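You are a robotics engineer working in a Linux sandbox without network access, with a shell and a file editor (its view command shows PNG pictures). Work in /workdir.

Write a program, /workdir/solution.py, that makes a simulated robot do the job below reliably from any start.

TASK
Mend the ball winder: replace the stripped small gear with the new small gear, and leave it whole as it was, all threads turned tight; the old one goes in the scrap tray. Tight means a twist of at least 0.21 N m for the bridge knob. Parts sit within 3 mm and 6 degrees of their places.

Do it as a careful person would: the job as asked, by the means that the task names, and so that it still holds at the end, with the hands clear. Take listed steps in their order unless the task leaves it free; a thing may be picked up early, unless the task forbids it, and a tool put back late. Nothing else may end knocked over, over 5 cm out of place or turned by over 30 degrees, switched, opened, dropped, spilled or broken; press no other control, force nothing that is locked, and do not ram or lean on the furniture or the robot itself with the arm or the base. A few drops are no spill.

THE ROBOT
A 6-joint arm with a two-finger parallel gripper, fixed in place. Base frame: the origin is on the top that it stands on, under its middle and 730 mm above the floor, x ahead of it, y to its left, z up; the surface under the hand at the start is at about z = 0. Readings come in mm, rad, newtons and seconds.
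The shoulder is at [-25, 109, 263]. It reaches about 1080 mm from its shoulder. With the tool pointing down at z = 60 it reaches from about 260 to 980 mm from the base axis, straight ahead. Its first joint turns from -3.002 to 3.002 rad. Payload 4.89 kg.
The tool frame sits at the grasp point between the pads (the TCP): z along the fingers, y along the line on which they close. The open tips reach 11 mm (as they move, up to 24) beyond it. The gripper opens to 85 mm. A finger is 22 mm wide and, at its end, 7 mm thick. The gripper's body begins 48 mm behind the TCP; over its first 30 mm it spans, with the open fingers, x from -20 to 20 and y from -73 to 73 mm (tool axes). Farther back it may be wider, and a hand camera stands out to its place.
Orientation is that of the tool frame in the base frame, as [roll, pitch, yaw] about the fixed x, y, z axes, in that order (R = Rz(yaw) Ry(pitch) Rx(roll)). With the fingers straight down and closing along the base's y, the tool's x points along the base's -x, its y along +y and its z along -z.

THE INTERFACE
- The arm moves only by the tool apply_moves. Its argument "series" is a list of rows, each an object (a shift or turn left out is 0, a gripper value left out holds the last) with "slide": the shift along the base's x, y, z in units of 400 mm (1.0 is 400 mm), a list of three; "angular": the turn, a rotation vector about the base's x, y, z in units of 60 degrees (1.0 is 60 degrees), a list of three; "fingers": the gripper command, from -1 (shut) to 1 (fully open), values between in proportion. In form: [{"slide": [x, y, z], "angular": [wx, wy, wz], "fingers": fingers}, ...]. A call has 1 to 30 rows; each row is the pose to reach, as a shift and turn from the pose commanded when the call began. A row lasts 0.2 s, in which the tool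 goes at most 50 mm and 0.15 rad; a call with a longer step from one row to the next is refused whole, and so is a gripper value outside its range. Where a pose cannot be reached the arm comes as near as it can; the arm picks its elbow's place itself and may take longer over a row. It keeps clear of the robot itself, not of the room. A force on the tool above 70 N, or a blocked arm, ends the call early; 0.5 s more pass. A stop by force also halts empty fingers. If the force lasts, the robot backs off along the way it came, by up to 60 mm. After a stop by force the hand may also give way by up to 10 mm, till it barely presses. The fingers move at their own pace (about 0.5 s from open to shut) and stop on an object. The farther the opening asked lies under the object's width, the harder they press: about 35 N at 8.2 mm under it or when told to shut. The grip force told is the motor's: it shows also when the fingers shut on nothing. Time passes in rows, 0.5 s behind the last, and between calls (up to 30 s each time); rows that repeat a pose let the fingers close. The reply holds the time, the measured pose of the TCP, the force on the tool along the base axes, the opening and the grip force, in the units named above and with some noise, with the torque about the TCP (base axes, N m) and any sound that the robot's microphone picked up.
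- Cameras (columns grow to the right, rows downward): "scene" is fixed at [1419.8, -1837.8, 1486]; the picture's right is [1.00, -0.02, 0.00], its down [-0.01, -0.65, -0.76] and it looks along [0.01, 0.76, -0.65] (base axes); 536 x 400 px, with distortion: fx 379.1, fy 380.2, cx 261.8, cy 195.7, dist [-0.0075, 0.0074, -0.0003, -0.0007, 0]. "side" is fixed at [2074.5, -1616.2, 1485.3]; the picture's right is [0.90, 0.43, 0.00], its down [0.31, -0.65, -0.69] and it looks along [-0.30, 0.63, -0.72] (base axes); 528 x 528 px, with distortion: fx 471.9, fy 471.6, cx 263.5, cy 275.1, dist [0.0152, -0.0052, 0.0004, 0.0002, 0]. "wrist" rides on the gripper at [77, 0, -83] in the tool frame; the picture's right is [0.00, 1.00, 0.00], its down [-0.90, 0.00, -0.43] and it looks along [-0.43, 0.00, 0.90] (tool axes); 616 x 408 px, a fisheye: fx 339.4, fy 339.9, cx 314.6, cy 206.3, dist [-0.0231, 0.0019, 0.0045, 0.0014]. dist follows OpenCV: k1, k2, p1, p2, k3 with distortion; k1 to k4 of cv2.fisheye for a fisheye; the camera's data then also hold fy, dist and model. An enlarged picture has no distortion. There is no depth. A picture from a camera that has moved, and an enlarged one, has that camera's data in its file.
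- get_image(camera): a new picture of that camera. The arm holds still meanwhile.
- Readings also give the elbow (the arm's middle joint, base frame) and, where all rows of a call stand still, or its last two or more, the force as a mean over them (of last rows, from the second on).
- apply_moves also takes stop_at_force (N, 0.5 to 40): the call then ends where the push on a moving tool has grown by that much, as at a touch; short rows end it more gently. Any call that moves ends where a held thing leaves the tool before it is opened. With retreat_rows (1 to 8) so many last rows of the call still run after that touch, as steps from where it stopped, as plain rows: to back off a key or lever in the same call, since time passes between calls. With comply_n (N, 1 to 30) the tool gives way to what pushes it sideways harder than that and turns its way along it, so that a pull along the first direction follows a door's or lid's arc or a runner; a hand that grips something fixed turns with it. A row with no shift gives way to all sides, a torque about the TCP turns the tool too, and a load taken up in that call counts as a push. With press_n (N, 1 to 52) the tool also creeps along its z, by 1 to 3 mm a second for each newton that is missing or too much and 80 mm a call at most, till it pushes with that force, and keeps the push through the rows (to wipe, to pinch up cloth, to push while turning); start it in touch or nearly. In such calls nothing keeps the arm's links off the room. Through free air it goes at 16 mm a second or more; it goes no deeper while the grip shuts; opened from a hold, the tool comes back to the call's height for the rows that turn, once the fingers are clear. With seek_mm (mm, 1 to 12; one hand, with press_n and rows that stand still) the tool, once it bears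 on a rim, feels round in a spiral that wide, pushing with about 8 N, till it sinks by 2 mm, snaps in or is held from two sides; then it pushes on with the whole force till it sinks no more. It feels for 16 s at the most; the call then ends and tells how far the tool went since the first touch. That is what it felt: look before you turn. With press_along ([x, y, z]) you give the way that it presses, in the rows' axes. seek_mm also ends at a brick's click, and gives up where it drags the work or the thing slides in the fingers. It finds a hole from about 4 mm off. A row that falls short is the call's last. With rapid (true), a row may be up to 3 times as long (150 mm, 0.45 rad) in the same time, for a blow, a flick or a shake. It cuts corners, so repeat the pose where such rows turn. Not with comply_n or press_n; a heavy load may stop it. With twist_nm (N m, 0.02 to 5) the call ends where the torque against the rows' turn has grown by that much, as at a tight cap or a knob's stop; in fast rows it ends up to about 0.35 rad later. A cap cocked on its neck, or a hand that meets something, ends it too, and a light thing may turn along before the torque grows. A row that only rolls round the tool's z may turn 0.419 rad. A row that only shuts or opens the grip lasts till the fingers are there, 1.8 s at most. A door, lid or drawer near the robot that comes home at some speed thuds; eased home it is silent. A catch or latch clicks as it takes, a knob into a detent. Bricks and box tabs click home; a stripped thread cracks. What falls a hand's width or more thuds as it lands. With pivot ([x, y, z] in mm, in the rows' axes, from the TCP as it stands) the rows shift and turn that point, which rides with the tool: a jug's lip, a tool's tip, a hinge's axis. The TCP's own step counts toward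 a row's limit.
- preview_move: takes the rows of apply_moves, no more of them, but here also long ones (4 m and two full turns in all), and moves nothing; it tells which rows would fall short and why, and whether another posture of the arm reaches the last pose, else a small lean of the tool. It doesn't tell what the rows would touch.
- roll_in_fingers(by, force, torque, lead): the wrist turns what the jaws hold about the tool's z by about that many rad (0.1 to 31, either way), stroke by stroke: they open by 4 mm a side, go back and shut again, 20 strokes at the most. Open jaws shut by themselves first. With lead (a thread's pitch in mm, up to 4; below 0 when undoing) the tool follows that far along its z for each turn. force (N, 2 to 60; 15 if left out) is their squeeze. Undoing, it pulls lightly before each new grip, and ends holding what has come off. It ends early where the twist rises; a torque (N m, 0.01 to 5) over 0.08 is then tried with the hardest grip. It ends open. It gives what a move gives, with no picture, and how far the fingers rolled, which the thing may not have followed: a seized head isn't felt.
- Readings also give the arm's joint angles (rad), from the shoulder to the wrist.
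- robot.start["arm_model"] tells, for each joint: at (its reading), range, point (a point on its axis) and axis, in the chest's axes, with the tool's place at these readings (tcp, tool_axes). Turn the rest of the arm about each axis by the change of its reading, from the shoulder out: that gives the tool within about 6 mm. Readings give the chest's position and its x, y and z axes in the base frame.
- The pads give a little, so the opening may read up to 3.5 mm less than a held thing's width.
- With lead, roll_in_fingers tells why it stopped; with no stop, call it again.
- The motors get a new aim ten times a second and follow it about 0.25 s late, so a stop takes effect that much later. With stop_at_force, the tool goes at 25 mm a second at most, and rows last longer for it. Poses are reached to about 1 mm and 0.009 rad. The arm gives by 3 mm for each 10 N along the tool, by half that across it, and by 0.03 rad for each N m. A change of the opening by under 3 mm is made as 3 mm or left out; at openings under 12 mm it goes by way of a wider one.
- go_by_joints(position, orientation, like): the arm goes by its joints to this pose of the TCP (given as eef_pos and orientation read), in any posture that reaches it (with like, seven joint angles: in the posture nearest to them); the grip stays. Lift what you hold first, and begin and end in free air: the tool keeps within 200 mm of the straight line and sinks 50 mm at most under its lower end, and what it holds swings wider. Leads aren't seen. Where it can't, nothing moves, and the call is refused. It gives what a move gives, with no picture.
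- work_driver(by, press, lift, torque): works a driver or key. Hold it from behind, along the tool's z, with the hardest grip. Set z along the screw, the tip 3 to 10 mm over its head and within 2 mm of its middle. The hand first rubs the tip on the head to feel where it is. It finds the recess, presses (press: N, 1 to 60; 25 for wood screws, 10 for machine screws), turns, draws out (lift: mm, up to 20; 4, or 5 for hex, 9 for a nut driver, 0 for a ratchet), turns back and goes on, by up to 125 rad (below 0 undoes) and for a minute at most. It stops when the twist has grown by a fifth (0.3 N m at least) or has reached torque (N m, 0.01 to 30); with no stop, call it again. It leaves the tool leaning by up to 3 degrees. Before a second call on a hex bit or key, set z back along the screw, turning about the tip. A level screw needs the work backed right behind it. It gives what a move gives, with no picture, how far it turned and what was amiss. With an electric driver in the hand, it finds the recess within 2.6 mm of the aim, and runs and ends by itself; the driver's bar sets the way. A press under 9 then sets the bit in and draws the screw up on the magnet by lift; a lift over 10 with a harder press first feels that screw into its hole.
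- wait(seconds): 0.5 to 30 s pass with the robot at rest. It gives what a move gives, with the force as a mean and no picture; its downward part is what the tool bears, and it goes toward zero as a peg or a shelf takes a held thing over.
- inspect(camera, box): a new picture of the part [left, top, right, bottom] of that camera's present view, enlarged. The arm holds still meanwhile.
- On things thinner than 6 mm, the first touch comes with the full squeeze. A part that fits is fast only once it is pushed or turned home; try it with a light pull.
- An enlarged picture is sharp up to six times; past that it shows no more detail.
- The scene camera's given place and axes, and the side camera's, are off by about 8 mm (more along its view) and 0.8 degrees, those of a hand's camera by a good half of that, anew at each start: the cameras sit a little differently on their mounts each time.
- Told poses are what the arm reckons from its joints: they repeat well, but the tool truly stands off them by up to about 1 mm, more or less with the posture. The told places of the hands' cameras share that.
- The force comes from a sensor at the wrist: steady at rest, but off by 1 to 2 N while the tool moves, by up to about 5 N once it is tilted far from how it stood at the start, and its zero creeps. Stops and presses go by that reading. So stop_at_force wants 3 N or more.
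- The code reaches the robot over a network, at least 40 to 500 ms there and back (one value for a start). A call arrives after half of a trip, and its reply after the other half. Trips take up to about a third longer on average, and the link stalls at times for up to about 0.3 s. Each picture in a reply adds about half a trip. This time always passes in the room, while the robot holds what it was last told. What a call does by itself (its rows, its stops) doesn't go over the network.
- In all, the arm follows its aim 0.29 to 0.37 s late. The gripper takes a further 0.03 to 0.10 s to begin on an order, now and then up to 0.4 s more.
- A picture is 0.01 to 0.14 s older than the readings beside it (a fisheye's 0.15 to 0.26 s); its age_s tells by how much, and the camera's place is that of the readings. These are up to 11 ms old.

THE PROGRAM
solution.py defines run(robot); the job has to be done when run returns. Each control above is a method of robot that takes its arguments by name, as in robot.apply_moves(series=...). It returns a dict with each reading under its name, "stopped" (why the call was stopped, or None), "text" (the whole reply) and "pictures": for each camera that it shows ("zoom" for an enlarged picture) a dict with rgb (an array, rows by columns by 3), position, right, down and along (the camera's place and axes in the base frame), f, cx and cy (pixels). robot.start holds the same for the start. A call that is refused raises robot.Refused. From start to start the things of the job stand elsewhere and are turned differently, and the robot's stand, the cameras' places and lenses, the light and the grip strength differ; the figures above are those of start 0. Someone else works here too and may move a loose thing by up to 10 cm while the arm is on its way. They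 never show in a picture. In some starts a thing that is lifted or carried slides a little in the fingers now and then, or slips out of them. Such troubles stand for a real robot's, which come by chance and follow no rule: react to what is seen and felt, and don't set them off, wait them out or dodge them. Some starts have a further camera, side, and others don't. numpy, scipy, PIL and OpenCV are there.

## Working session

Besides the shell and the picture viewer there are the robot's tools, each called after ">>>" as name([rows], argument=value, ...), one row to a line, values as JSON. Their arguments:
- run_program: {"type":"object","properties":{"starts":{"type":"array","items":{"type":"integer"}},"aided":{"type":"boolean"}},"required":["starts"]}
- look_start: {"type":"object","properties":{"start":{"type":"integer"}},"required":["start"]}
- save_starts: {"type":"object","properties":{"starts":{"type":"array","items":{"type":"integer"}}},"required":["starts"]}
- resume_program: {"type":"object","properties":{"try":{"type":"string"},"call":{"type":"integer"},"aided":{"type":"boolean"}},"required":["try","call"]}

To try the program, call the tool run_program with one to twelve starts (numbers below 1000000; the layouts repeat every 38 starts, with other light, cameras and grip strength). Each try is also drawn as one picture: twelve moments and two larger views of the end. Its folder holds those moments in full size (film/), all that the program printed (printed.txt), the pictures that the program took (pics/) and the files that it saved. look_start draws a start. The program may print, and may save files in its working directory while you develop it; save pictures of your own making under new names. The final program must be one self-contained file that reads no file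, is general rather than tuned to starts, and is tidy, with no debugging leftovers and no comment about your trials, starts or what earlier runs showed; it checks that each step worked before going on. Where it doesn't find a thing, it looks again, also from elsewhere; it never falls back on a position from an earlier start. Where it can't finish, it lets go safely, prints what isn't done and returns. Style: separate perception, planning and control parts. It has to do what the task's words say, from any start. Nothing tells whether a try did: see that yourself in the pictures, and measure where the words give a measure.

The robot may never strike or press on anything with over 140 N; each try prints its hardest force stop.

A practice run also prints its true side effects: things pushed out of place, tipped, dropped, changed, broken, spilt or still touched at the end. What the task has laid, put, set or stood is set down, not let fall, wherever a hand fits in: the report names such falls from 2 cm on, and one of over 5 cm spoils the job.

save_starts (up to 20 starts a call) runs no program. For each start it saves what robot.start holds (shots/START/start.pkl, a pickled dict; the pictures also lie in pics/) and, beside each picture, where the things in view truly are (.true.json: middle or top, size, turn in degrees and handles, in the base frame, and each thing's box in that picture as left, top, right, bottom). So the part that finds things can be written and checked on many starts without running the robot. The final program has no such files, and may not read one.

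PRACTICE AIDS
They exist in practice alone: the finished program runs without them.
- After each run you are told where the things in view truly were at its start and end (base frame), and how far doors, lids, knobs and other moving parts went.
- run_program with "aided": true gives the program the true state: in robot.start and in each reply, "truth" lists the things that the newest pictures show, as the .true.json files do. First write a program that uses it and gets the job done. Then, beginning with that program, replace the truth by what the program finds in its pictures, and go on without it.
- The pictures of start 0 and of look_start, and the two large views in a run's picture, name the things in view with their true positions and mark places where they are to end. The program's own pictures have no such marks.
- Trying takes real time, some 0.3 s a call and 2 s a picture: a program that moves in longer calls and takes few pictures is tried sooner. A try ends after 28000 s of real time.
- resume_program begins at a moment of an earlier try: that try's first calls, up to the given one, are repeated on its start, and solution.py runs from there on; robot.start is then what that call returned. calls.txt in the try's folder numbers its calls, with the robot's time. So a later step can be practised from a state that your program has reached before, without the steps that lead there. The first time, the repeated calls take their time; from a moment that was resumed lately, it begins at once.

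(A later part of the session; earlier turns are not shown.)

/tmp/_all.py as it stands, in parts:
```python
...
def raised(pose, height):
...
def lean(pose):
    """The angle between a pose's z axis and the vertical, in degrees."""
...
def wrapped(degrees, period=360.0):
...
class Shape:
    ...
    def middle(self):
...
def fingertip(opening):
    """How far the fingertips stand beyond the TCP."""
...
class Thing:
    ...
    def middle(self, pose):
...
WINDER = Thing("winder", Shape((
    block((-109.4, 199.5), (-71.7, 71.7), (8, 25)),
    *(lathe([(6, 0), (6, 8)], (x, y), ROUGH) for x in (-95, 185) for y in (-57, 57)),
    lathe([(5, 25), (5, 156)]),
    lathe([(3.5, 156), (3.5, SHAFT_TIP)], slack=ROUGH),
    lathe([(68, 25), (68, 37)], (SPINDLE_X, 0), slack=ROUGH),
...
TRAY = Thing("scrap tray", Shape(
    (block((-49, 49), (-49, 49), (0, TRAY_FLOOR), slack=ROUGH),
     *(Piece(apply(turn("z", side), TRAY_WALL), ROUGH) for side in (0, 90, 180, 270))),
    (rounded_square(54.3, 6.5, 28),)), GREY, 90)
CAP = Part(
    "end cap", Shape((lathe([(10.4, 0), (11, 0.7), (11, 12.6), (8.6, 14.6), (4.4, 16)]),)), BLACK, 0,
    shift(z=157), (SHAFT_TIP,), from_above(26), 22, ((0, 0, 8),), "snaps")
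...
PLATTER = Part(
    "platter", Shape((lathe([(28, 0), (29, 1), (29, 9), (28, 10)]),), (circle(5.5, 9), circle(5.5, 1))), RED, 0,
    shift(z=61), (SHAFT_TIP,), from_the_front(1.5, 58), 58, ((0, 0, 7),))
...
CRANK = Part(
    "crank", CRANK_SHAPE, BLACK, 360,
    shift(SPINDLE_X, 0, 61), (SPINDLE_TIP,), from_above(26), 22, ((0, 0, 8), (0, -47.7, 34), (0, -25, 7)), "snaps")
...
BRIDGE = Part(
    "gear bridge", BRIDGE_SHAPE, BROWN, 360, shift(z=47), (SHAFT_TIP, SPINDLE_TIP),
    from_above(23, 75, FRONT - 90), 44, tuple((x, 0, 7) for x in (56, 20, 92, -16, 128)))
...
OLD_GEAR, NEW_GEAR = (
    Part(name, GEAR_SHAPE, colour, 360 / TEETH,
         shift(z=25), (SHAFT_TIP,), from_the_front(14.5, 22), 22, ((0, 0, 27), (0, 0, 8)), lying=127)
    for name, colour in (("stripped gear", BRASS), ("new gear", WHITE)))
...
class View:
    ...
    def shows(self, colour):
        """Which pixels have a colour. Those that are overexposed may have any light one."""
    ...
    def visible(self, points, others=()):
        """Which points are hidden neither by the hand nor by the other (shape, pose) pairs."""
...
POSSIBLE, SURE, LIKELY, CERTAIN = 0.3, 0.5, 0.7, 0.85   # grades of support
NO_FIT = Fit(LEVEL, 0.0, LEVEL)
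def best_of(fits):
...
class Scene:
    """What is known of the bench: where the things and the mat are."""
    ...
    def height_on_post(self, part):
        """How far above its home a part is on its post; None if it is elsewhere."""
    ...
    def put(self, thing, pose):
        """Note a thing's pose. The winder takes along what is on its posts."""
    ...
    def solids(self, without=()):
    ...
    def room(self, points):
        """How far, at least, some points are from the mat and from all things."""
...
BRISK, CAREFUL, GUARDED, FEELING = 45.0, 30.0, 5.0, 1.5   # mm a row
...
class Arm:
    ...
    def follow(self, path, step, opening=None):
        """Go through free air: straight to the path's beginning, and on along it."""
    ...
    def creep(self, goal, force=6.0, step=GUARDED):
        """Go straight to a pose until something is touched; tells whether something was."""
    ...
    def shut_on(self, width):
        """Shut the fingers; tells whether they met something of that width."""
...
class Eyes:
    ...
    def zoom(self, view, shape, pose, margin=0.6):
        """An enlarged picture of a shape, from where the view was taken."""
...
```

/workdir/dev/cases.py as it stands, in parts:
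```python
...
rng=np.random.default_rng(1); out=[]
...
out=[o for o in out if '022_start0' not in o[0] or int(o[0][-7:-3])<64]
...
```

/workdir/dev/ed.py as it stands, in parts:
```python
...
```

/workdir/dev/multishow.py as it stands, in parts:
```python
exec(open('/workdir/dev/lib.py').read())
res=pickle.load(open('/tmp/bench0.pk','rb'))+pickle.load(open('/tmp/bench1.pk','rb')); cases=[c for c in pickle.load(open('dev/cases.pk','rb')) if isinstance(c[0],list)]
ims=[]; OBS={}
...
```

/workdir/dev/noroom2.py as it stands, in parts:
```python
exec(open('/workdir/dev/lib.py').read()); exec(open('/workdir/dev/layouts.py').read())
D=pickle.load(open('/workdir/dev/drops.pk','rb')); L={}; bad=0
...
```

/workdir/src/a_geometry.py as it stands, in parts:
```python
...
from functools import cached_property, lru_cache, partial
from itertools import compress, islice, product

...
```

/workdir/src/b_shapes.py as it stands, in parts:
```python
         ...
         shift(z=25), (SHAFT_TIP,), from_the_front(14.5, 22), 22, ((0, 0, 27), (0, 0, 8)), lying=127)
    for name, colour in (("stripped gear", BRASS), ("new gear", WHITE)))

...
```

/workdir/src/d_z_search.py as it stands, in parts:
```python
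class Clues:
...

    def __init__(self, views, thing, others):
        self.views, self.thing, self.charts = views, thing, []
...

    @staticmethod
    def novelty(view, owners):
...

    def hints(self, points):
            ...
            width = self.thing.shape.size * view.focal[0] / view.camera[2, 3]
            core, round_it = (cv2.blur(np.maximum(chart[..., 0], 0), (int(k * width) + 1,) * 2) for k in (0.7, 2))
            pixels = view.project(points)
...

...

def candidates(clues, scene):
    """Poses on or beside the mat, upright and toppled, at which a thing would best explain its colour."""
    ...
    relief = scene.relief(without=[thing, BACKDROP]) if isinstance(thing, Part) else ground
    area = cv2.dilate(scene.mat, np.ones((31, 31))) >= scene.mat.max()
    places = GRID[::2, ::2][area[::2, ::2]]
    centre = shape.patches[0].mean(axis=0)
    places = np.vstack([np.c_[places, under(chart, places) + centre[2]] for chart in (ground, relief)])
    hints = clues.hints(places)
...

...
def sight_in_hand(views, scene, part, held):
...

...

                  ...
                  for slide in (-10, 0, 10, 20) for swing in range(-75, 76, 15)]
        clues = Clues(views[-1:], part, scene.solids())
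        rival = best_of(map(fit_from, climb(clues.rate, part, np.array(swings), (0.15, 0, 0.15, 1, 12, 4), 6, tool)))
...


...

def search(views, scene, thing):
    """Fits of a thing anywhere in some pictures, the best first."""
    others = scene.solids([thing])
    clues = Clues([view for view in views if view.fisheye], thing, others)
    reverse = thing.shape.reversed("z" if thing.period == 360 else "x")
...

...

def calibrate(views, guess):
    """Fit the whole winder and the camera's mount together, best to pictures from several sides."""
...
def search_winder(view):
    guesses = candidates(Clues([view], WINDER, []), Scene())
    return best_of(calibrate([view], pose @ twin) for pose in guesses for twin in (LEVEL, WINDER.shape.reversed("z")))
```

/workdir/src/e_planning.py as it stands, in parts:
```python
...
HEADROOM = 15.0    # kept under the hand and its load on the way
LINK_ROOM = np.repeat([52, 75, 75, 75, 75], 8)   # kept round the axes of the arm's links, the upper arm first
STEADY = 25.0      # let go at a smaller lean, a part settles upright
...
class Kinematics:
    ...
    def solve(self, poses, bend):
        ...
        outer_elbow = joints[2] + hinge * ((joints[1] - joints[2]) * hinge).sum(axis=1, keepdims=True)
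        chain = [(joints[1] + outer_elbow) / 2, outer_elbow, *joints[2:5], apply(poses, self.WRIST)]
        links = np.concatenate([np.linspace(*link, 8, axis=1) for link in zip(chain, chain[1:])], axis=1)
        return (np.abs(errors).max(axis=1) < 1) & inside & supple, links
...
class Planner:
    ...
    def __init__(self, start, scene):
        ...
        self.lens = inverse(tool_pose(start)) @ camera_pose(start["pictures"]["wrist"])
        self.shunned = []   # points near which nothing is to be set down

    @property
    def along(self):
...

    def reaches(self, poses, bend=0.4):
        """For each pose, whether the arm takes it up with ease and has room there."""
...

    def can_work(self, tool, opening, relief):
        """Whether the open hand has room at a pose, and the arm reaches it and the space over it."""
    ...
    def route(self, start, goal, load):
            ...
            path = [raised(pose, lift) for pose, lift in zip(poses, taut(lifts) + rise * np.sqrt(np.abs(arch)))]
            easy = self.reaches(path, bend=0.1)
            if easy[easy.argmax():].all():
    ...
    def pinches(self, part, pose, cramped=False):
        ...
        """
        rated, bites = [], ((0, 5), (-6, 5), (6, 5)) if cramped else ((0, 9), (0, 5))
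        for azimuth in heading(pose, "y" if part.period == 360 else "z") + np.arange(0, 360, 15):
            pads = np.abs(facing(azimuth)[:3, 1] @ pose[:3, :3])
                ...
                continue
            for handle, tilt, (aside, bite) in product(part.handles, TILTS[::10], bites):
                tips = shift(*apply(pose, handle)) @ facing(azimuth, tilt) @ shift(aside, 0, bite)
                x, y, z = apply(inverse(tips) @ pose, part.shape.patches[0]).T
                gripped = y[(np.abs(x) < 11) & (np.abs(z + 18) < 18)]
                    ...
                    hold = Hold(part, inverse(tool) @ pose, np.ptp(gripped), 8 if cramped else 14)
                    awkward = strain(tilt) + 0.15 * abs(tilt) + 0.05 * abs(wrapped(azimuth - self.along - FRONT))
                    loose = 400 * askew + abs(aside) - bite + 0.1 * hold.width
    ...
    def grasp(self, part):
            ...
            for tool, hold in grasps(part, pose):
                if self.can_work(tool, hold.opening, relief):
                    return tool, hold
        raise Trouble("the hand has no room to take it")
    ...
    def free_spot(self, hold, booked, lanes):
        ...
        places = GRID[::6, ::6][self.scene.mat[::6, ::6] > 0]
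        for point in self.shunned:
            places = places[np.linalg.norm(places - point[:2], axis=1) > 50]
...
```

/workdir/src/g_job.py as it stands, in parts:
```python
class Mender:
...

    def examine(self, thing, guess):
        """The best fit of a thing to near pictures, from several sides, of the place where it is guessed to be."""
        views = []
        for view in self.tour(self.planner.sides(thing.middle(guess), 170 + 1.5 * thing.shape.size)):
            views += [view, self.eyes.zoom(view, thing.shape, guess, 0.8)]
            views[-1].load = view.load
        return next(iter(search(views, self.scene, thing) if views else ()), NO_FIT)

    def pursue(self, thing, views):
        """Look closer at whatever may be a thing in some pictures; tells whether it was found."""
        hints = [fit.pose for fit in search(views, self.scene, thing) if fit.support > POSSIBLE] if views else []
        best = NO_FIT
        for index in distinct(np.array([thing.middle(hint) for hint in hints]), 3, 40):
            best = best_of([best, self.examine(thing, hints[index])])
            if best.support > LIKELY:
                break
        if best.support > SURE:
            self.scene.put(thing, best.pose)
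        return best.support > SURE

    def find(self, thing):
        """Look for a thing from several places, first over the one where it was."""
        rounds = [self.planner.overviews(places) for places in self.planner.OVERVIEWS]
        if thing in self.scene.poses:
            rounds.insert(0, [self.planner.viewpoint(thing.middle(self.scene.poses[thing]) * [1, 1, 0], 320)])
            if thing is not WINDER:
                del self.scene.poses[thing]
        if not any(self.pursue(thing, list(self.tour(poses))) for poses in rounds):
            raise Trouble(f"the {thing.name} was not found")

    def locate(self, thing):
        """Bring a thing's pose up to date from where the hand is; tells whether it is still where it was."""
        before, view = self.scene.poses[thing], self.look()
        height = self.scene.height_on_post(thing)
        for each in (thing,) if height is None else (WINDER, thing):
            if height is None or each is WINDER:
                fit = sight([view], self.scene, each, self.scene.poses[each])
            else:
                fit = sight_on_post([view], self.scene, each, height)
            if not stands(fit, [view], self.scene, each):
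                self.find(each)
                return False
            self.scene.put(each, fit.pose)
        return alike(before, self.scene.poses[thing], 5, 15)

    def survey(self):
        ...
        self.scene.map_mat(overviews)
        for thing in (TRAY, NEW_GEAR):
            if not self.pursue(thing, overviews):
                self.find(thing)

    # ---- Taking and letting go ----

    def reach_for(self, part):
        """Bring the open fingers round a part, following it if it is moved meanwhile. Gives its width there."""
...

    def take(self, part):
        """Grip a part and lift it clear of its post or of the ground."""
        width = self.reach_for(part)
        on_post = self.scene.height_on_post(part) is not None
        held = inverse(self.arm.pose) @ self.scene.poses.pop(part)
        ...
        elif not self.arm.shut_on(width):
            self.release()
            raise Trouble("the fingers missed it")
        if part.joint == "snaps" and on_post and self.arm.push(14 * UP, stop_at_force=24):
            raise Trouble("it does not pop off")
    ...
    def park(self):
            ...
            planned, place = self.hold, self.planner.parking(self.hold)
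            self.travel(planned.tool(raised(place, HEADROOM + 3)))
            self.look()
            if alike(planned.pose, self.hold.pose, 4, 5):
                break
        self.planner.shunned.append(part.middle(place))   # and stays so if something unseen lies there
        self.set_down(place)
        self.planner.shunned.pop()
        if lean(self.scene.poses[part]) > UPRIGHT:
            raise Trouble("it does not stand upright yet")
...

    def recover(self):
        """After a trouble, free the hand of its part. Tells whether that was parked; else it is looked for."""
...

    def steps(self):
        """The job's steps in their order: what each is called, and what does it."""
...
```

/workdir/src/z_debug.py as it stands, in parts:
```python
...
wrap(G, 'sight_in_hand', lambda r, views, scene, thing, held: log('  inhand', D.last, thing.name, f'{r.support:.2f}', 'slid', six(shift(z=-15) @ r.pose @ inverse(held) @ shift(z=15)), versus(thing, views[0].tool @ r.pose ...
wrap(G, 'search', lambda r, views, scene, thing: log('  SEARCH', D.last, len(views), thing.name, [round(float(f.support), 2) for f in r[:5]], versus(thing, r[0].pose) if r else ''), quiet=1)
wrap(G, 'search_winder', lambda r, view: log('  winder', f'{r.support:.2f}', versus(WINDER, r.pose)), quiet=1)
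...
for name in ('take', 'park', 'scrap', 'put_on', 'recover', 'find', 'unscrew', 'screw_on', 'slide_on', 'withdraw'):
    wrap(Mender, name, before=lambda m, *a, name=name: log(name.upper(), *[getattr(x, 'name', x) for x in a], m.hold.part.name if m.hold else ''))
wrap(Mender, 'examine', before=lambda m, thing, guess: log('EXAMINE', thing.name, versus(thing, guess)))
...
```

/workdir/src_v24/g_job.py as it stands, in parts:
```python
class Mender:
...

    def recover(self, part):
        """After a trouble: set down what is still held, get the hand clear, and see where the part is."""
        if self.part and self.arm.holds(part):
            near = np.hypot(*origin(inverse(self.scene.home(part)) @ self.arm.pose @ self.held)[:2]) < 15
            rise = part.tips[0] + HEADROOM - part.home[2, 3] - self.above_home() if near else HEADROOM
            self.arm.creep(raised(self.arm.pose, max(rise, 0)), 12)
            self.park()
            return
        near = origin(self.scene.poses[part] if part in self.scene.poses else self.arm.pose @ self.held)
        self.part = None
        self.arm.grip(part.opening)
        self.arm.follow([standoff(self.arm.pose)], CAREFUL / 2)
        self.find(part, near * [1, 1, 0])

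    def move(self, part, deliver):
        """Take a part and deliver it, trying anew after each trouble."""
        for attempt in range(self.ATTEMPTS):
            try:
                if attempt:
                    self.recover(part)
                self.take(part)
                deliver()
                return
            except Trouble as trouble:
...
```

```bash
cd /workdir && cat > dev/bench2.py <<'EOF'
exec(open('/workdir/dev/lib.py').read())
import collections
cases=pickle.load(open('dev/cases.pk','rb')); rng=np.random.default_rng(2); G=collections.defaultdict(list)
for c in cases: G[c[1].replace('left ','').replace('right ',''),'none' if c[2] is None else 'multi' if isinstance(c[0],list) else 'tilt' if c[2]['tilt']>10 else 'up'].append(c)
part=int(sys.argv[1]); N=int(sys.argv[2]); only=sys.argv[3:]
for gi,(k,L) in enumerate(sorted(G.items())):
    idx=rng.permutation(len(L))[:N]
    if gi%2!=part or (only and not any(o in ' '.join(k) for o in only)): continue
    good=[];bad=[];t0=time.time()
    for i in idx:
        f,n,t=L[i]; V=[load(x) for x in (f if isinstance(f,list) else [f])]; v=V[-1]; th=THINGS[n]; v.scene.poses.pop(th,None)
        F=search(V,v.scene,th); b=F[0] if F else NO_FIT
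        ok=t is not None and np.linalg.norm(th.middle(b.pose)-t['centre'])<12 and (abs(lean(b.pose)-t['tilt']) if th not in (PLATTER,BRIDGE) else abs(wrapped(lean(b.pose)-t['tilt'],180)))<15
        (good if ok else bad).append(round(float(b.support),2))
    print(k,'ok',len(good),'low',sorted(good)[:3],'bad',sorted(bad)[::-1][:6],'%.1fs'%((time.time()-t0)/len(idx)),flush=True)
EOF
cat > dev/b.sh <<'EOF'
export OMP_NUM_THREADS=1 OPENBLAS_NUM_THREADS=1; cd /workdir; (python3 dev/bench2.py 0 "$@" & python3 dev/bench2.py 1 "$@"; wait) 2>&1 | sort
EOF
time bash dev/b.sh 12 cap crank knob > /tmp/before.txt; cat /tmp/before.txt
python3 - <<'EOF'
exec(open('/workdir/dev/ed.py').read())
f='d_z_search.py'
span(f,'    def __init__(self, views, thing, others):','    @staticmethod','''    def __init__(self, views, thing, scene):
        self.views, self.thing, self.charts = views, thing, []
        lookalikes = [(other.shape, pose) for other, pose in scene.poses.items()
                      if other is not thing and other.colour == thing.colour]
        for view in views:
            owners = view.owners(scene.solids([thing]))
            novelty = self.novelty(view, owners) * (view.owners(lookalikes) == 0)
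            matching = np.dstack([view.shows(colour) for colour in thing.colours])
            chart = np.where(matching, 1.4 * novelty[..., None] - 0.4, -1)
            chart[owners == 1] = chart[[0, -1]] = chart[:, [0, -1]] = 0
            self.charts.append(cv2.GaussianBlur(np.float32(chart), (0, 0), 1.0).reshape(chart.shape))

''')
sub(f,'''            core, round_it = (cv2.blur(np.maximum(chart[..., 0], 0), (int(k * width) + 1,) * 2) for k in (0.7, 2))''',
'''            core, round_it = (cv2.blur(chart.max(axis=2, initial=0), (int(k * width) + 1,) * 2) for k in (0.7, 2))''')
sub(f,'Clues(views[-1:], part, scene.solids())','Clues(views[-1:], part, scene)')
sub(f,'Clues([view for view in views if view.fisheye], thing, others)','Clues([view for view in views if view.fisheye], thing, scene)')
sub(f,'Clues([view], WINDER, [])','Clues([view], WINDER, Scene())')
EOF
time bash dev/b.sh 12 cap crank knob
```

```text
('bridge knob', 'multi') ok 4 low [0.86, 0.87, 0.89] bad [] 2.4s
('bridge knob', 'none') ok 0 low [] bad [0.94, 0.85, 0.73, 0.64, 0.62, 0.58] 0.8s
('bridge knob', 'tilt') ok 5 low [0.71, 0.88, 0.89] bad [0.95, 0.92, 0.89, 0.83, 0.83, 0.73] 0.9s
('bridge knob', 'up') ok 11 low [0.67, 0.88, 0.88] bad [1.0] 0.8s
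('crank', 'multi') ok 3 low [0.74, 0.79, 0.83] bad [0.44] 3.1s
('crank', 'tilt') ok 8 low [0.68, 0.68, 0.73] bad [0.65, 0.58, 0.46, 0.4] 1.1s
('crank', 'up') ok 10 low [0.69, 0.69, 0.7] bad [0.66, 0.22] 1.2s
('end cap', 'multi') ok 4 low [0.82, 0.83, 0.84] bad [] 3.2s
('end cap', 'none') ok 0 low [] bad [0.87, 0.76, 0.71, 0.67, 0.58, 0.5] 0.7s
('end cap', 'tilt') ok 6 low [0.79, 0.87, 0.91] bad [1.0, 0.95, 0.84, 0.7, 0.59, 0.5] 0.8s
('end cap', 'up') ok 9 low [0.97, 0.98, 1.0] bad [0.37, 0.0, 0.0] 0.8s
('bridge knob', 'multi') ok 4 low [0.86, 0.87, 0.89] bad [] 3.0s
('bridge knob', 'none') ok 0 low [] bad [0.9, 0.69, 0.59, 0.29, 0.27, 0.24] 0.9s
('bridge knob', 'tilt') ok 5 low [0.84, 0.89, 0.91] bad [0.93, 0.93, 0.85, 0.83, 0.81, 0.62] 1.1s
('bridge knob', 'up') ok 10 low [0.87, 0.92, 0.93] bad [0.97, 0.73] 0.9s
('crank', 'multi') ok 0 low [] bad [0.59, 0.24, 0.24, 0.12] 3.2s
('crank', 'tilt') ok 0 low [] bad [1.0, 0.86, 0.71, 0.54, 0.54, 0.51] 1.3s
('crank', 'up') ok 4 low [0.65, 0.66, 0.68] bad [0.62, 0.52, 0.44, 0.43, 0.42, 0.3] 1.4s
('end cap', 'multi') ok 4 low [0.83, 0.83, 0.84] bad [] 3.5s
('end cap', 'none') ok 0 low [] bad [0.76, 0.75, 0.66, 0.37, 0.21, 0.0] 0.7s
('end cap', 'tilt') ok 5 low [0.83, 0.9, 0.93] bad [0.96, 0.95, 0.91, 0.81, 0.72, 0.5] 0.8s
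('end cap', 'up') ok 10 low [0.91, 0.98, 1.0] bad [0.38, 0.35] 0.9s
real	1m6.164s
user	2m0.519s
sys	0m0.446s

real	1m14.530s
user	2m14.774s
sys	0m0.866s
```

```bash
cd /workdir && python3 - <<'EOF'
exec(open('/workdir/dev/ed.py').read())
sub('d_z_search.py','chart.max(axis=2, initial=0)','np.maximum(chart[..., 0], 0)')
EOF
bash dev/b.sh 12 crank; cat > /tmp/t6.py <<'EOF'
exec(open('/workdir/dev/lib.py').read())
for ns in ((150,),(176,178),(161,),(152,155,158,161)):
    V=[load(f'/workdir/runs/028_start5005/v_{n:04d}.pk') for n in ns]; sc=V[0].scene
    print(ns,[(CRANK.middle(f.pose).round().tolist(),round(lean(f.pose)),round(float(f.support),2)) for f in search(V,sc,CRANK)[:4]])
EOF
OMP_NUM_THREADS=1 python3 /tmp/t6.py
```

```text
('crank', 'multi') ok 3 low [0.73, 0.8, 0.87] bad [0.25] 3.1s
('crank', 'tilt') ok 7 low [0.68, 0.72, 0.79] bad [0.77, 0.62, 0.59, 0.56, 0.34] 1.2s
('crank', 'up') ok 8 low [0.66, 0.7, 0.7] bad [0.8, 0.69, 0.32, 0.25] 1.2s
(150,) [([373.0, 785.0, 46.0], 93, 0.6), ([384.0, 781.0, 45.0], 96, 0.56), ([393.0, 773.0, 35.0], 88, 0.51), ([389.0, 778.0, 42.0], 95, 0.49)]
(176, 178) [([127.0, 10.0, 29.0], 177, 0.37), ([109.0, 38.0, 31.0], 161, 0.34), ([131.0, 13.0, 28.0], 170, 0.34), ([107.0, 18.0, 27.0], 171, 0.31)]
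(161,) [([191.0, 325.0, 115.0], 113, 0.62), ([180.0, 324.0, 118.0], 106, 0.53), ([188.0, 324.0, 115.0], 118, 0.59), ([247.0, 439.0, 193.0], 0, 0.48)]
(152, 155, 158, 161) [([357.0, 796.0, 33.0], 90, 0.76), ([358.0, 795.0, 35.0], 82, 0.77), ([351.0, 792.0, 21.0], 135, 0.71), ([356.0, 798.0, 31.0], 97, 0.57)]
```

```bash
cd /workdir && cat > /tmp/e1.py <<'EOF'
exec(open('/workdir/dev/ed.py').read())
f='d_z_search.py'
sub(f,'def candidates(clues, scene):','def candidates(clues, scene, ruled_out=()):')
sub(f,'''    area = cv2.dilate(scene.mat, np.ones((31, 31))) >= scene.mat.max()
''','''    area = cv2.dilate(scene.mat, np.ones((31, 31))) >= scene.mat.max()
    for point in ruled_out:
        area &= np.linalg.norm(GRID - point[:2], axis=2) > shape.size + 10
''')
span(f,'def search(views, scene, thing):','def calibrate(','''def search(views, scene, thing, ruled_out=()):
    """The best fit of a thing anywhere in some pictures, but for the surroundings of some points."""
    if not views:
        return NO_FIT
    clues = Clues([view for view in views if view.fisheye], thing, scene)
    reverse = thing.shape.reversed("z" if thing.period == 360 else "x")
    guesses = [pose @ twin for pose in candidates(clues, scene, ruled_out) for twin in (LEVEL, reverse)]
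    if thing in (PLATTER, BRIDGE):   # alike on both faces
        guesses = [pose @ thing.shape.reversed("x") if lean(pose) > 90 else pose for pose in guesses]
    fits = [sight(views, scene, thing, pose) for pose in guesses if isinstance(thing, Part) or lean(pose) < UPRIGHT]
    if isinstance(thing, Part):
        fits += [sight_on_post(views, scene, thing, height) for height in (0, 5, 10)]
        taken = [*ruled_out, *(each.middle(pose) for each, pose in scene.poses.items()
                               if isinstance(each, Part) and each is not thing)]
        fits = [fit for fit in fits if np.linalg.norm(taken - thing.middle(fit.pose), axis=1).min() > 12]

    def merit(fit):
        return fit.support + 0.3 * clues.rate(fit.pose[None])[0] + 0.05 * (lean(fit.pose) < UPRIGHT)

    return max((sight_closely(fit, views, thing, scene.solids([thing])) for fit in fits), key=merit, default=NO_FIT)


def stands(fit, views, scene, thing):
    """Whether a fit is good, with no clearly better one elsewhere in the pictures."""
    if not SURE < fit.support < CERTAIN or thing is WINDER:
        return fit.support > SURE
    rival = search(views, scene, thing)
    return rival.support < fit.support + 0.15 or alike(rival.pose, fit.pose, 5, 360)


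def is_hidden(view, scene, thing):
    """Whether other things cover most of the place where a thing is taken to be."""
    points = apply(scene.poses[thing], thing.shape.skin)
    return view.visible(points, scene.solids([thing])).sum() < 0.4 * view.visible(points).sum()


''')
f='g_job.py'
span(f,'    def examine(self, thing, guess):','    def locate(self, thing):','''    def examine(self, thing, guess):
        """Near pictures, from several sides, of the place where a thing is guessed to be."""
        views = []
        for view in self.tour(self.planner.sides(thing.middle(guess), 170 + 1.5 * thing.shape.size)):
            views += [view, self.eyes.zoom(view, thing.shape, guess, 0.8)]
            views[-1].load = view.load
        return views

    def sightings(self, thing, rounds):
        """Fits from near by of whatever may be a thing in some rounds of pictures."""
        ruled_out = []
        for views in rounds:
            for _ in range(3):
                hint = search(views, self.scene, thing, ruled_out)
                if hint.support > POSSIBLE:
                    near = self.examine(thing, hint.pose)
                    yield search(near, self.scene, thing)
                    views = views + near[::2]
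                ruled_out.append(thing.middle(hint.pose))

    def find(self, thing, views=()):
        """Look for a thing in the pictures given, over the place where it was, and then all over the mat."""
        tours = [self.planner.overviews(places) for places in self.planner.OVERVIEWS]
        if thing in self.scene.poses:
            tours.insert(0, [self.planner.viewpoint(thing.middle(self.scene.poses[thing]) * [1, 1, 0], 320)])
            if thing is not WINDER:
                del self.scene.poses[thing]
        best = NO_FIT
        for fit in self.sightings(thing, chain([views], (list(self.tour(poses)) for poses in tours))):
            best = best_of([best, fit])
            if best.support > LIKELY:
                break
        if best.support < SURE:
            raise Trouble(f"the {thing.name} was not found")
        self.scene.put(thing, best.pose)

''')
sub(f,'''            if not stands(fit, [view], self.scene, each):
                self.find(each)
                return False
            self.scene.put(each, fit.pose)
''','''            if stands(fit, [view], self.scene, each):
                self.scene.put(each, fit.pose)
            elif not is_hidden(view, self.scene, each):
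                self.find(each)
                return False
''')
sub(f,'''        for thing in (TRAY, NEW_GEAR):
            if not self.pursue(thing, overviews):
                self.find(thing)
''','''        self.find(TRAY, overviews)
        self.find(NEW_GEAR, overviews)
''')
span(f,'    def reach_for(self, part):','    def take(self, part):','''    def centre_on(self, part):
        """With the open fingers about a part's place, tell whether it is still there, and centre them on it."""
        tool, pose, view = self.arm.aim, self.scene.poses[part], self.look()
        if is_hidden(view, self.scene, part):
            return True
        views = [self.eyes.zoom(view, part.shape, pose), view]
        fit = sight(views, self.scene, part, pose)
        goal = carried(tool, fit.pose @ inverse(pose))
        if distance(goal, tool) > 3 or not stands(fit, views, self.scene, part):
            return False
        self.scene.put(part, fit.pose)
        self.arm.creep(goal, step=FEELING)
        return True

    def reach_for(self, part):
        """Bring the open fingers round a part, following it if it is moved meanwhile. Gives the hold to come."""
        for _ in range(self.ATTEMPTS):
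            (tool, hold), pose = self.planner.grasp(part), self.scene.poses[part]
            self.travel(standoff(tool), hold.opening)
            if not self.locate(part):
                continue
            tool = carried(tool, self.scene.poses[part] @ inverse(pose))
            self.arm.follow([standoff(tool)], CAREFUL)
            self.arm.creep(tool)
            if distance(self.arm.pose, tool) < 2.5 and self.centre_on(part):
                return Hold(part, inverse(self.arm.pose) @ self.scene.poses[part], hold.width, hold.opening - hold.width)
            self.planner.failed.append(tool)
            self.arm.follow([standoff(tool)], CAREFUL)
        raise Trouble("the hand does not get round it")

''')
span(f,'        width = self.reach_for(part)\n','            self.release()\n            raise Trouble("the fingers missed it")\n        if part.joint == "snaps"','''        self.hold = self.reach_for(part)
        on_post = self.scene.height_on_post(part) is not None
        del self.scene.poses[part]
        if part.joint == "screws" and on_post:
            self.unscrew()
        elif not self.arm.shut_on(self.hold.width):
''')
span(f,'    def recover(self):','    def steps(self):','''    def recover(self, part):
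        """After a trouble, free the hand and see where a part is. Tells whether it was still held and is now parked."""
        if self.hold and self.arm.holds and self.lift():
            self.park()
            return True
        if self.hold:
            self.release()
        self.find(part)
        return False

    def move(self, part, deliver):
        """Take a part and deliver it, trying anew after each trouble."""
        for attempt in range(self.ATTEMPTS):
            try:
                if not (attempt and self.recover(part) and deliver == self.park):
                    self.take(part)
                    deliver()
                return
            except Trouble as trouble:
                print(f"{part.name}: {trouble}")
        raise Trouble(f"the {part.name} could not be moved")

''')
f='e_planning.py'
sub(f,'''        self.shunned = []   # points near which nothing is to be set down
''','''        self.shunned = []   # points near which nothing is to be set down
        self.failed = []    # tool poses at which the fingers did not get round a part
''')
sub(f,'''                if self.can_work(tool, hold.opening, relief):
                    return tool, hold''','''                if self.can_work(tool, hold.opening, relief) and not any(alike(tool, at, 8, 20) for at in self.failed):
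                    return tool, hold''')
sub(f,'''        rated, bites = [], ((0, 5), (-6, 5), (6, 5)) if cramped else ((0, 9), (0, 5))
''','''        rated, asides, bites = ([], (0, -6, 6, -11, 11), (5, -1, -7)) if cramped else ([], (0,), (9, 5))
''')
sub(f,'for handle, tilt, (aside, bite) in product(part.handles, TILTS[::10], bites):','for handle, tilt, aside, bite in product(part.handles, TILTS[::10], asides, bites):')
span(f,'                x, y, z = apply(inverse(tips)','                    awkward =','''                points = apply(inverse(tips) @ pose, part.shape.patches[0])
                points = points[(np.abs(points - (0, 0, -18)) < (11, np.inf, 18)).all(axis=1)]
                low, high = points.min(axis=0, initial=np.inf), points.max(axis=0, initial=-np.inf)
                breadth, width, depth = high - low
                if min(breadth, width, depth) > 7 and width < 70:
                    tool = tips @ shift(0, low[1] + width / 2, -fingertip(width))
                    hold = Hold(part, inverse(tool) @ pose, width, 8 if cramped else 14)
''')
sub('a_geometry.py','import compress, islice, product','import chain, compress, islice, product')
sub('e_planning.py','''        chain = [(joints[1] + outer_elbow) / 2, outer_elbow, *joints[2:5], apply(poses, self.WRIST)]
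        links = np.concatenate([np.linspace(*link, 8, axis=1) for link in zip(chain, chain[1:])], axis=1)''','''        nodes = [(joints[1] + outer_elbow) / 2, outer_elbow, *joints[2:5], apply(poses, self.WRIST)]
        links = np.concatenate([np.linspace(*link, 8, axis=1) for link in zip(nodes, nodes[1:])], axis=1)''')
f='z_debug.py'
sub(f,"lambda r, views, scene, thing: log('  SEARCH', D.last, len(views), thing.name, [round(float(f.support), 2) for f in r[:5]], versus(thing, r[0].pose) if r else '')","lambda r, views, scene, thing, *a: views and log('  SEARCH', D.last, len(views), thing.name, f'{r.support:.2f}', versus(thing, r.pose))")
sub(f,"*[getattr(x, 'name', x) for x in a]","*[getattr(x, 'name', x) for x in a[:1]]")
EOF
python3 /tmp/e1.py; sed -i 's/F=search(V,v.scene,th); b=F\[0\] if F else NO_FIT/b=search(V,v.scene,th)/' dev/bench2.py; dev/build.sh
cat > /tmp/t6.py <<'EOF'
exec(open('/workdir/dev/lib.py').read()); exec(open('/workdir/dev/layouts.py').read())
sc0,pl=layout(5001%38)
V=[load(f'/workdir/runs/028_start5001/v_{n:04d}.pk') for n in (95,96,98,99,101,102,104,105)]; sc=pl.scene=V[0].scene
fit=search(V,sc,PLATTER); sc.put(PLATTER,fit.pose); W=sc.poses[WINDER]; t0=time.time()
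t,h=pl.grasp(PLATTER); print(az(pl,t),six(h.pose),h.width,lean(h.rest[0]),time.time()-t0)
for ns in ((176,178),(161,)):
    V=[load(f'/workdir/runs/028_start5005/v_{n:04d}.pk') for n in ns]; sc=V[0].scene; out=[]
    for k in range(3):
        f=search(V,sc,CRANK,out); out.append(CRANK.middle(f.pose)); print(ns,out[-1],round(lean(f.pose)),round(float(f.support),2))
v=load('/workdir/runs/028_start5004/v_0076.pk'); print(is_hidden(v,v.scene,CAP))
for f in sorted(glob.glob('/workdir/runs/027_start0/v_*.pk')):
    v=load(f)
    if v.fisheye and v.opening<80 and not v.part:
        p=min((p for p in v.scene.poses if isinstance(p,Part)),key=lambda p:distance(v.scene.poses[p]@p.grasp,v.tool))
        pts=apply(v.scene.poses[p],p.shape.skin); print(p.name[:5],round(v.visible(pts,v.scene.solids([p])).sum()/v.visible(pts).sum(),2),end=' ')
EOF
OMP_NUM_THREADS=1 python3 /tmp/t6.py
```

```text
1917 solution.py
[0, 0] [ 0.14 -0.43 31.13 92.85 92.85 50.32] 54.52696327234567 1.9120311842446973 1.9846546649932861
(176, 178) [106.06  29.11  29.8 ] 167 0.46
(176, 178) [357.19 795.66  34.39] 87 0.91
(176, 178) [124.3  111.3   34.73] 123 0.49
(161,) [188.88 317.74 115.95] 115 0.72
(161,) [246.93 431.15 187.9 ] 101 0.48
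(161,) [344.67 791.96  22.97] 130 0.88
True
end c 0.99 end c 0.98 end c 1.0 windi 0.92 windi 0.9 windi 1.0 platt 0.92 platt 0.87 platt 1.0 crank 0.95 crank 0.91 crank 1.0 right 0.94 right 0.92 right 1.0 left  0.94 left  0.92 left  1.0 gear  0.86 gear  0.92 gear  1.0 strip 0.86 strip 0.81 strip 1.0 strip 1.0 new g 1.0 new g 1.0 new g 0.85 gear  1.0 gear  1.0 gear  0.86 left  1.0 left  1.0 left  0.83 right 1.0 right 1.0 right 0.83 crank 1.0 crank 1.0 crank 0.95 platt 1.0 platt 1.0 platt 0.91 windi 1.0 windi 1.0 windi 0.92 end c 1.0 end c 1.0 end c 0.99 
```

```bash
cd /workdir && OMP_NUM_THREADS=1 timeout 570 python3 dev/plantest.py | awk '{$1=$1};1' | cut -c1-170 | sed 's/new gear/ng/' 
```

```text
0 5 [0, 0, 0, 0] 12.4s [0, 0, 0, -40, 40, 0, 0, [-40, 55], ('ng', [0, 55], True)]
1 5 [0, 0, 0, 0] 6.1s [0, 0, 0, 15, (Trouble('the arm finds no way there'), 'right bridge knob')]
2 5 [0, 0, 0, 0] 8.7s [0, 0, 0, 0, 0, 0, 0, [-40, 55], ('ng', [0, 55], True)]
3 5 [0, 0, 0, 0] 13.9s [0, 0, 0, 0, 0, 0, 0, [-40, 55], ('ng', [0, 55], True)]
4 5 [0, 0, 0, 0] 8.9s [0, 0, 0, 65, 0, 0, 0, [-40, 55], ('ng', [0, 55], True)]
5 5 [0, 0, 2, 0] 10.2s [0, 0, 0, 0, 0, 0, 0, [-40, 55], ('ng', [0, 55], True)]
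6 5 [0, 0, 2, 0] 9.3s [0, 0, 0, 90, 0, 0, 0, [-40, 55], ('ng', [0, 55], True)]
7 5 [0, 0, 0, 0] 11.6s [0, 0, 0, 0, 40, 40, 0, [-15, 55], ('ng', [0, 55], True)]
8 5 [0, 0, 0, 0] 16.7s [0, 0, 0, 0, 0, -40, 0, [-40, 55], ('ng', [0, 55], True)]
9 5 [0, 0, 0, 0] 10.6s [0, 0, 0, 0, 0, 40, 0, [-40, 55], ('ng', [0, 55], True)]
10 5 [0, 0, 0, 0] 9.8s [0, 0, 0, 0, 0, 0, 0, [-40, 55], ('ng', [0, 55], True)]
11 5 [0, 0, 0, 0] 9.9s [0, 0, 0, 0, 0, -15, 0, [-15, 55], ('ng', [0, 55], True)]
12 5 [0, 0, 0, 0] 9.2s [0, 0, 0, -135, 0, 0, 0, [0, 55], ('ng', [0, 55], True)]
13 5 [0, 0, 0, 0] 10.9s [0, 0, 0, -65, 40, 0, 0, [-15, 55], ('ng', [0, 55], True)]
14 5 [0, 0, 0, 0] 10.7s [0, 0, 0, 0, 0, 0, 0, [-40, 55], ('ng', [0, 55], True)]
15 5 [0, 0, 0, 0] 11.2s [0, 0, 0, 0, 0, 40, 0, [-40, 55], ('ng', [0, 55], True)]
16 5 [0, 0, 0, 0] 13.4s [0, 0, 0, 0, 0, 0, 0, [-40, 55], ('ng', [0, 55], True)]
17 5 [0, 0, 2, 0] 8.2s [0, 0, 0, 0, 15, 0, -40, [-40, 55], ('ng', [0, 55], True)]
18 5 [0, 0, 0, 0] 12.1s [0, 0, 0, 0, 0, 0, 0, [-40, 55], ('ng', [0, 55], True)]
19 5 [0, 0, 0, 0] 13.5s [0, 0, 0, 0, 0, 0, 0, [-40, 55], ('ng', [0, 55], True)]
20 5 [0, 0, 0, 0] 14.1s [0, 0, 0, 0, 0, 0, 0, [-40, 55], ('ng', [0, 55], True)]
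21 5 [0, 0, 0, 0] 11.9s [0, 0, 0, 0, 0, 0, -40, [-40, 55], ('ng', [0, 55], True)]
22 5 [0, 0, 0, 0] 12.0s [0, 0, 0, -40, 40, 0, 0, [-40, 55], ('ng', [0, 55], True)]
23 5 [0, 0, 0, 0] 12.9s [0, 0, 0, 0, 0, 0, -40, [-40, 55], ('ng', [0, 55], True)]
24 5 [0, 0, 0, 0] 9.2s [0, 0, 0, 0, 15, 0, -40, [-40, 55], ('ng', [0, 55], True)]
25 5 [0, 0, 0, 0] 21.7s [0, 0, 0, -65, 0, 0, -15, [-15, 55], ('ng', [0, 55], True)]
26 5 [0, 0, 0, 0] 10.4s [0, 0, 0, 65, 0, 0, 0, [-40, 55], ('ng', [0, 55], True)]
27 5 [0, 0, 0, 0] 21.0s [0, 0, 0, 0, -40, 0, 0, [-40, 55], ('ng', [0, 55], True)]
28 5 [0, 0, 0, 0] 10.9s [0, 0, 0, -15, 0, 15, 0, [-40, 55], ('ng', [0, 55], True)]
29 5 [0, 0, 0, 0] 11.1s [0, 0, 0, 0, 0, 40, 0, [-40, 55], ('ng', [0, 55], True)]
30 5 [0, 0, 0, 0] 8.7s [0, 0, 0, 0, 0, 0, 0, [-40, 55], ('ng', [0, 55], True)]
31 5 [0, 0, 0, 0] 12.5s [0, 0, 0, 0, 0, 0, 0, [-40, 55], ('ng', [0, 55], True)]
32 5 [0, 0, 0, 0] 15.1s [0, 0, 0, 0, 0, -40, 0, [-40, 55], ('ng', [0, 55], True)]
33 5 [0, 0, 0, 0] 7.8s [0, 0, 0, 0, 15, 0, -40, [-40, 55], ('ng', [0, 55], True)]
34 5 [0, 0, 0, 0] 8.6s [0, 0, 15, 90, 0, 0, 0, [-40, 55], ('ng', [0, 55], True)]
35 5 [0, 0, 0, 0] 12.1s [0, 0, 0, 135, 0, 0, 0, [-40, 55], ('ng', [0, 55], True)]
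36 5 [0, 0, 0, 0] 11.8s [0, 0, 0, -135, 40, -15, 0, [-40, 55], ('ng', [0, 55], True)]
37 5 [0, 0, 0, 0] 11.8s [0, 0, 0, 0, 0, 0, 0, [-40, 55], ('ng', [0, 55], True)]
```

```bash
cd /workdir && cat > /tmp/e1.py <<'EOF'
exec(open('/workdir/dev/ed.py').read())
f='e_planning.py'
sub(f,'np.repeat([52, 75, 75, 75, 75], 8)','np.repeat([47, 68, 68, 68, 68], 8)')
span(f,'    def reaches(self, poses, bend=0.4):','    def can_work(','''    def reaches(self, poses, passing=False):
        """For each pose, whether the arm takes it up with ease and has room there; less will do in passing."""
        easy, links = self.arm.solve(poses, bend=0.1 if passing else 0.4)
        return easy & (self.scene.room(links) > LINK_ROOM + (0 if passing else 8)).all(axis=1)

''')
sub(f,'self.reaches(path, bend=0.1)','self.reaches(path, passing=True)')
sub(f,'''        self.shunned = []   # points near which nothing is to be set down
        self.failed = []    # tool poses at which the fingers did not get round a part
''','''        self.tried_spots, self.failed_grasps = [], []   # for the part at hand; they are not chosen again
''')
sub(f,'''                if self.can_work(tool, hold.opening, relief) and not any(alike(tool, at, 8, 20) for at in self.failed):
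''','''                if self.can_work(tool, hold.opening, relief) and not any(
                        alike(tool, failed, 8, 20) for failed in self.failed_grasps):
''')
sub(f,'for point in self.shunned:','for point in self.tried_spots:')
f='g_job.py'
sub(f,'self.planner.failed.append','self.planner.failed_grasps.append')
sub(f,'''            self.travel(planned.tool(raised(place, HEADROOM + 3)))
''','''            self.planner.tried_spots.append(part.middle(place))
            self.travel(planned.tool(raised(place, HEADROOM + 3)))
''')
sub(f,'''        self.planner.shunned.append(part.middle(place))   # and stays so if something unseen lies there
        self.set_down(place)
        self.planner.shunned.pop()
''','''        self.set_down(place)
''')
sub(f,'''        for attempt in range(self.ATTEMPTS):
            try:
                if not (attempt''','''        self.planner.tried_spots, self.planner.failed_grasps = [], []
        for attempt in range(self.ATTEMPTS):
            try:
                if not (attempt''')
EOF
python3 /tmp/e1.py; dev/build.sh; (OMP_NUM_THREADS=1 python3 dev/plantest.py > /tmp/plan.txt 2>&1 &)
```

```text
1917 solution.py
```

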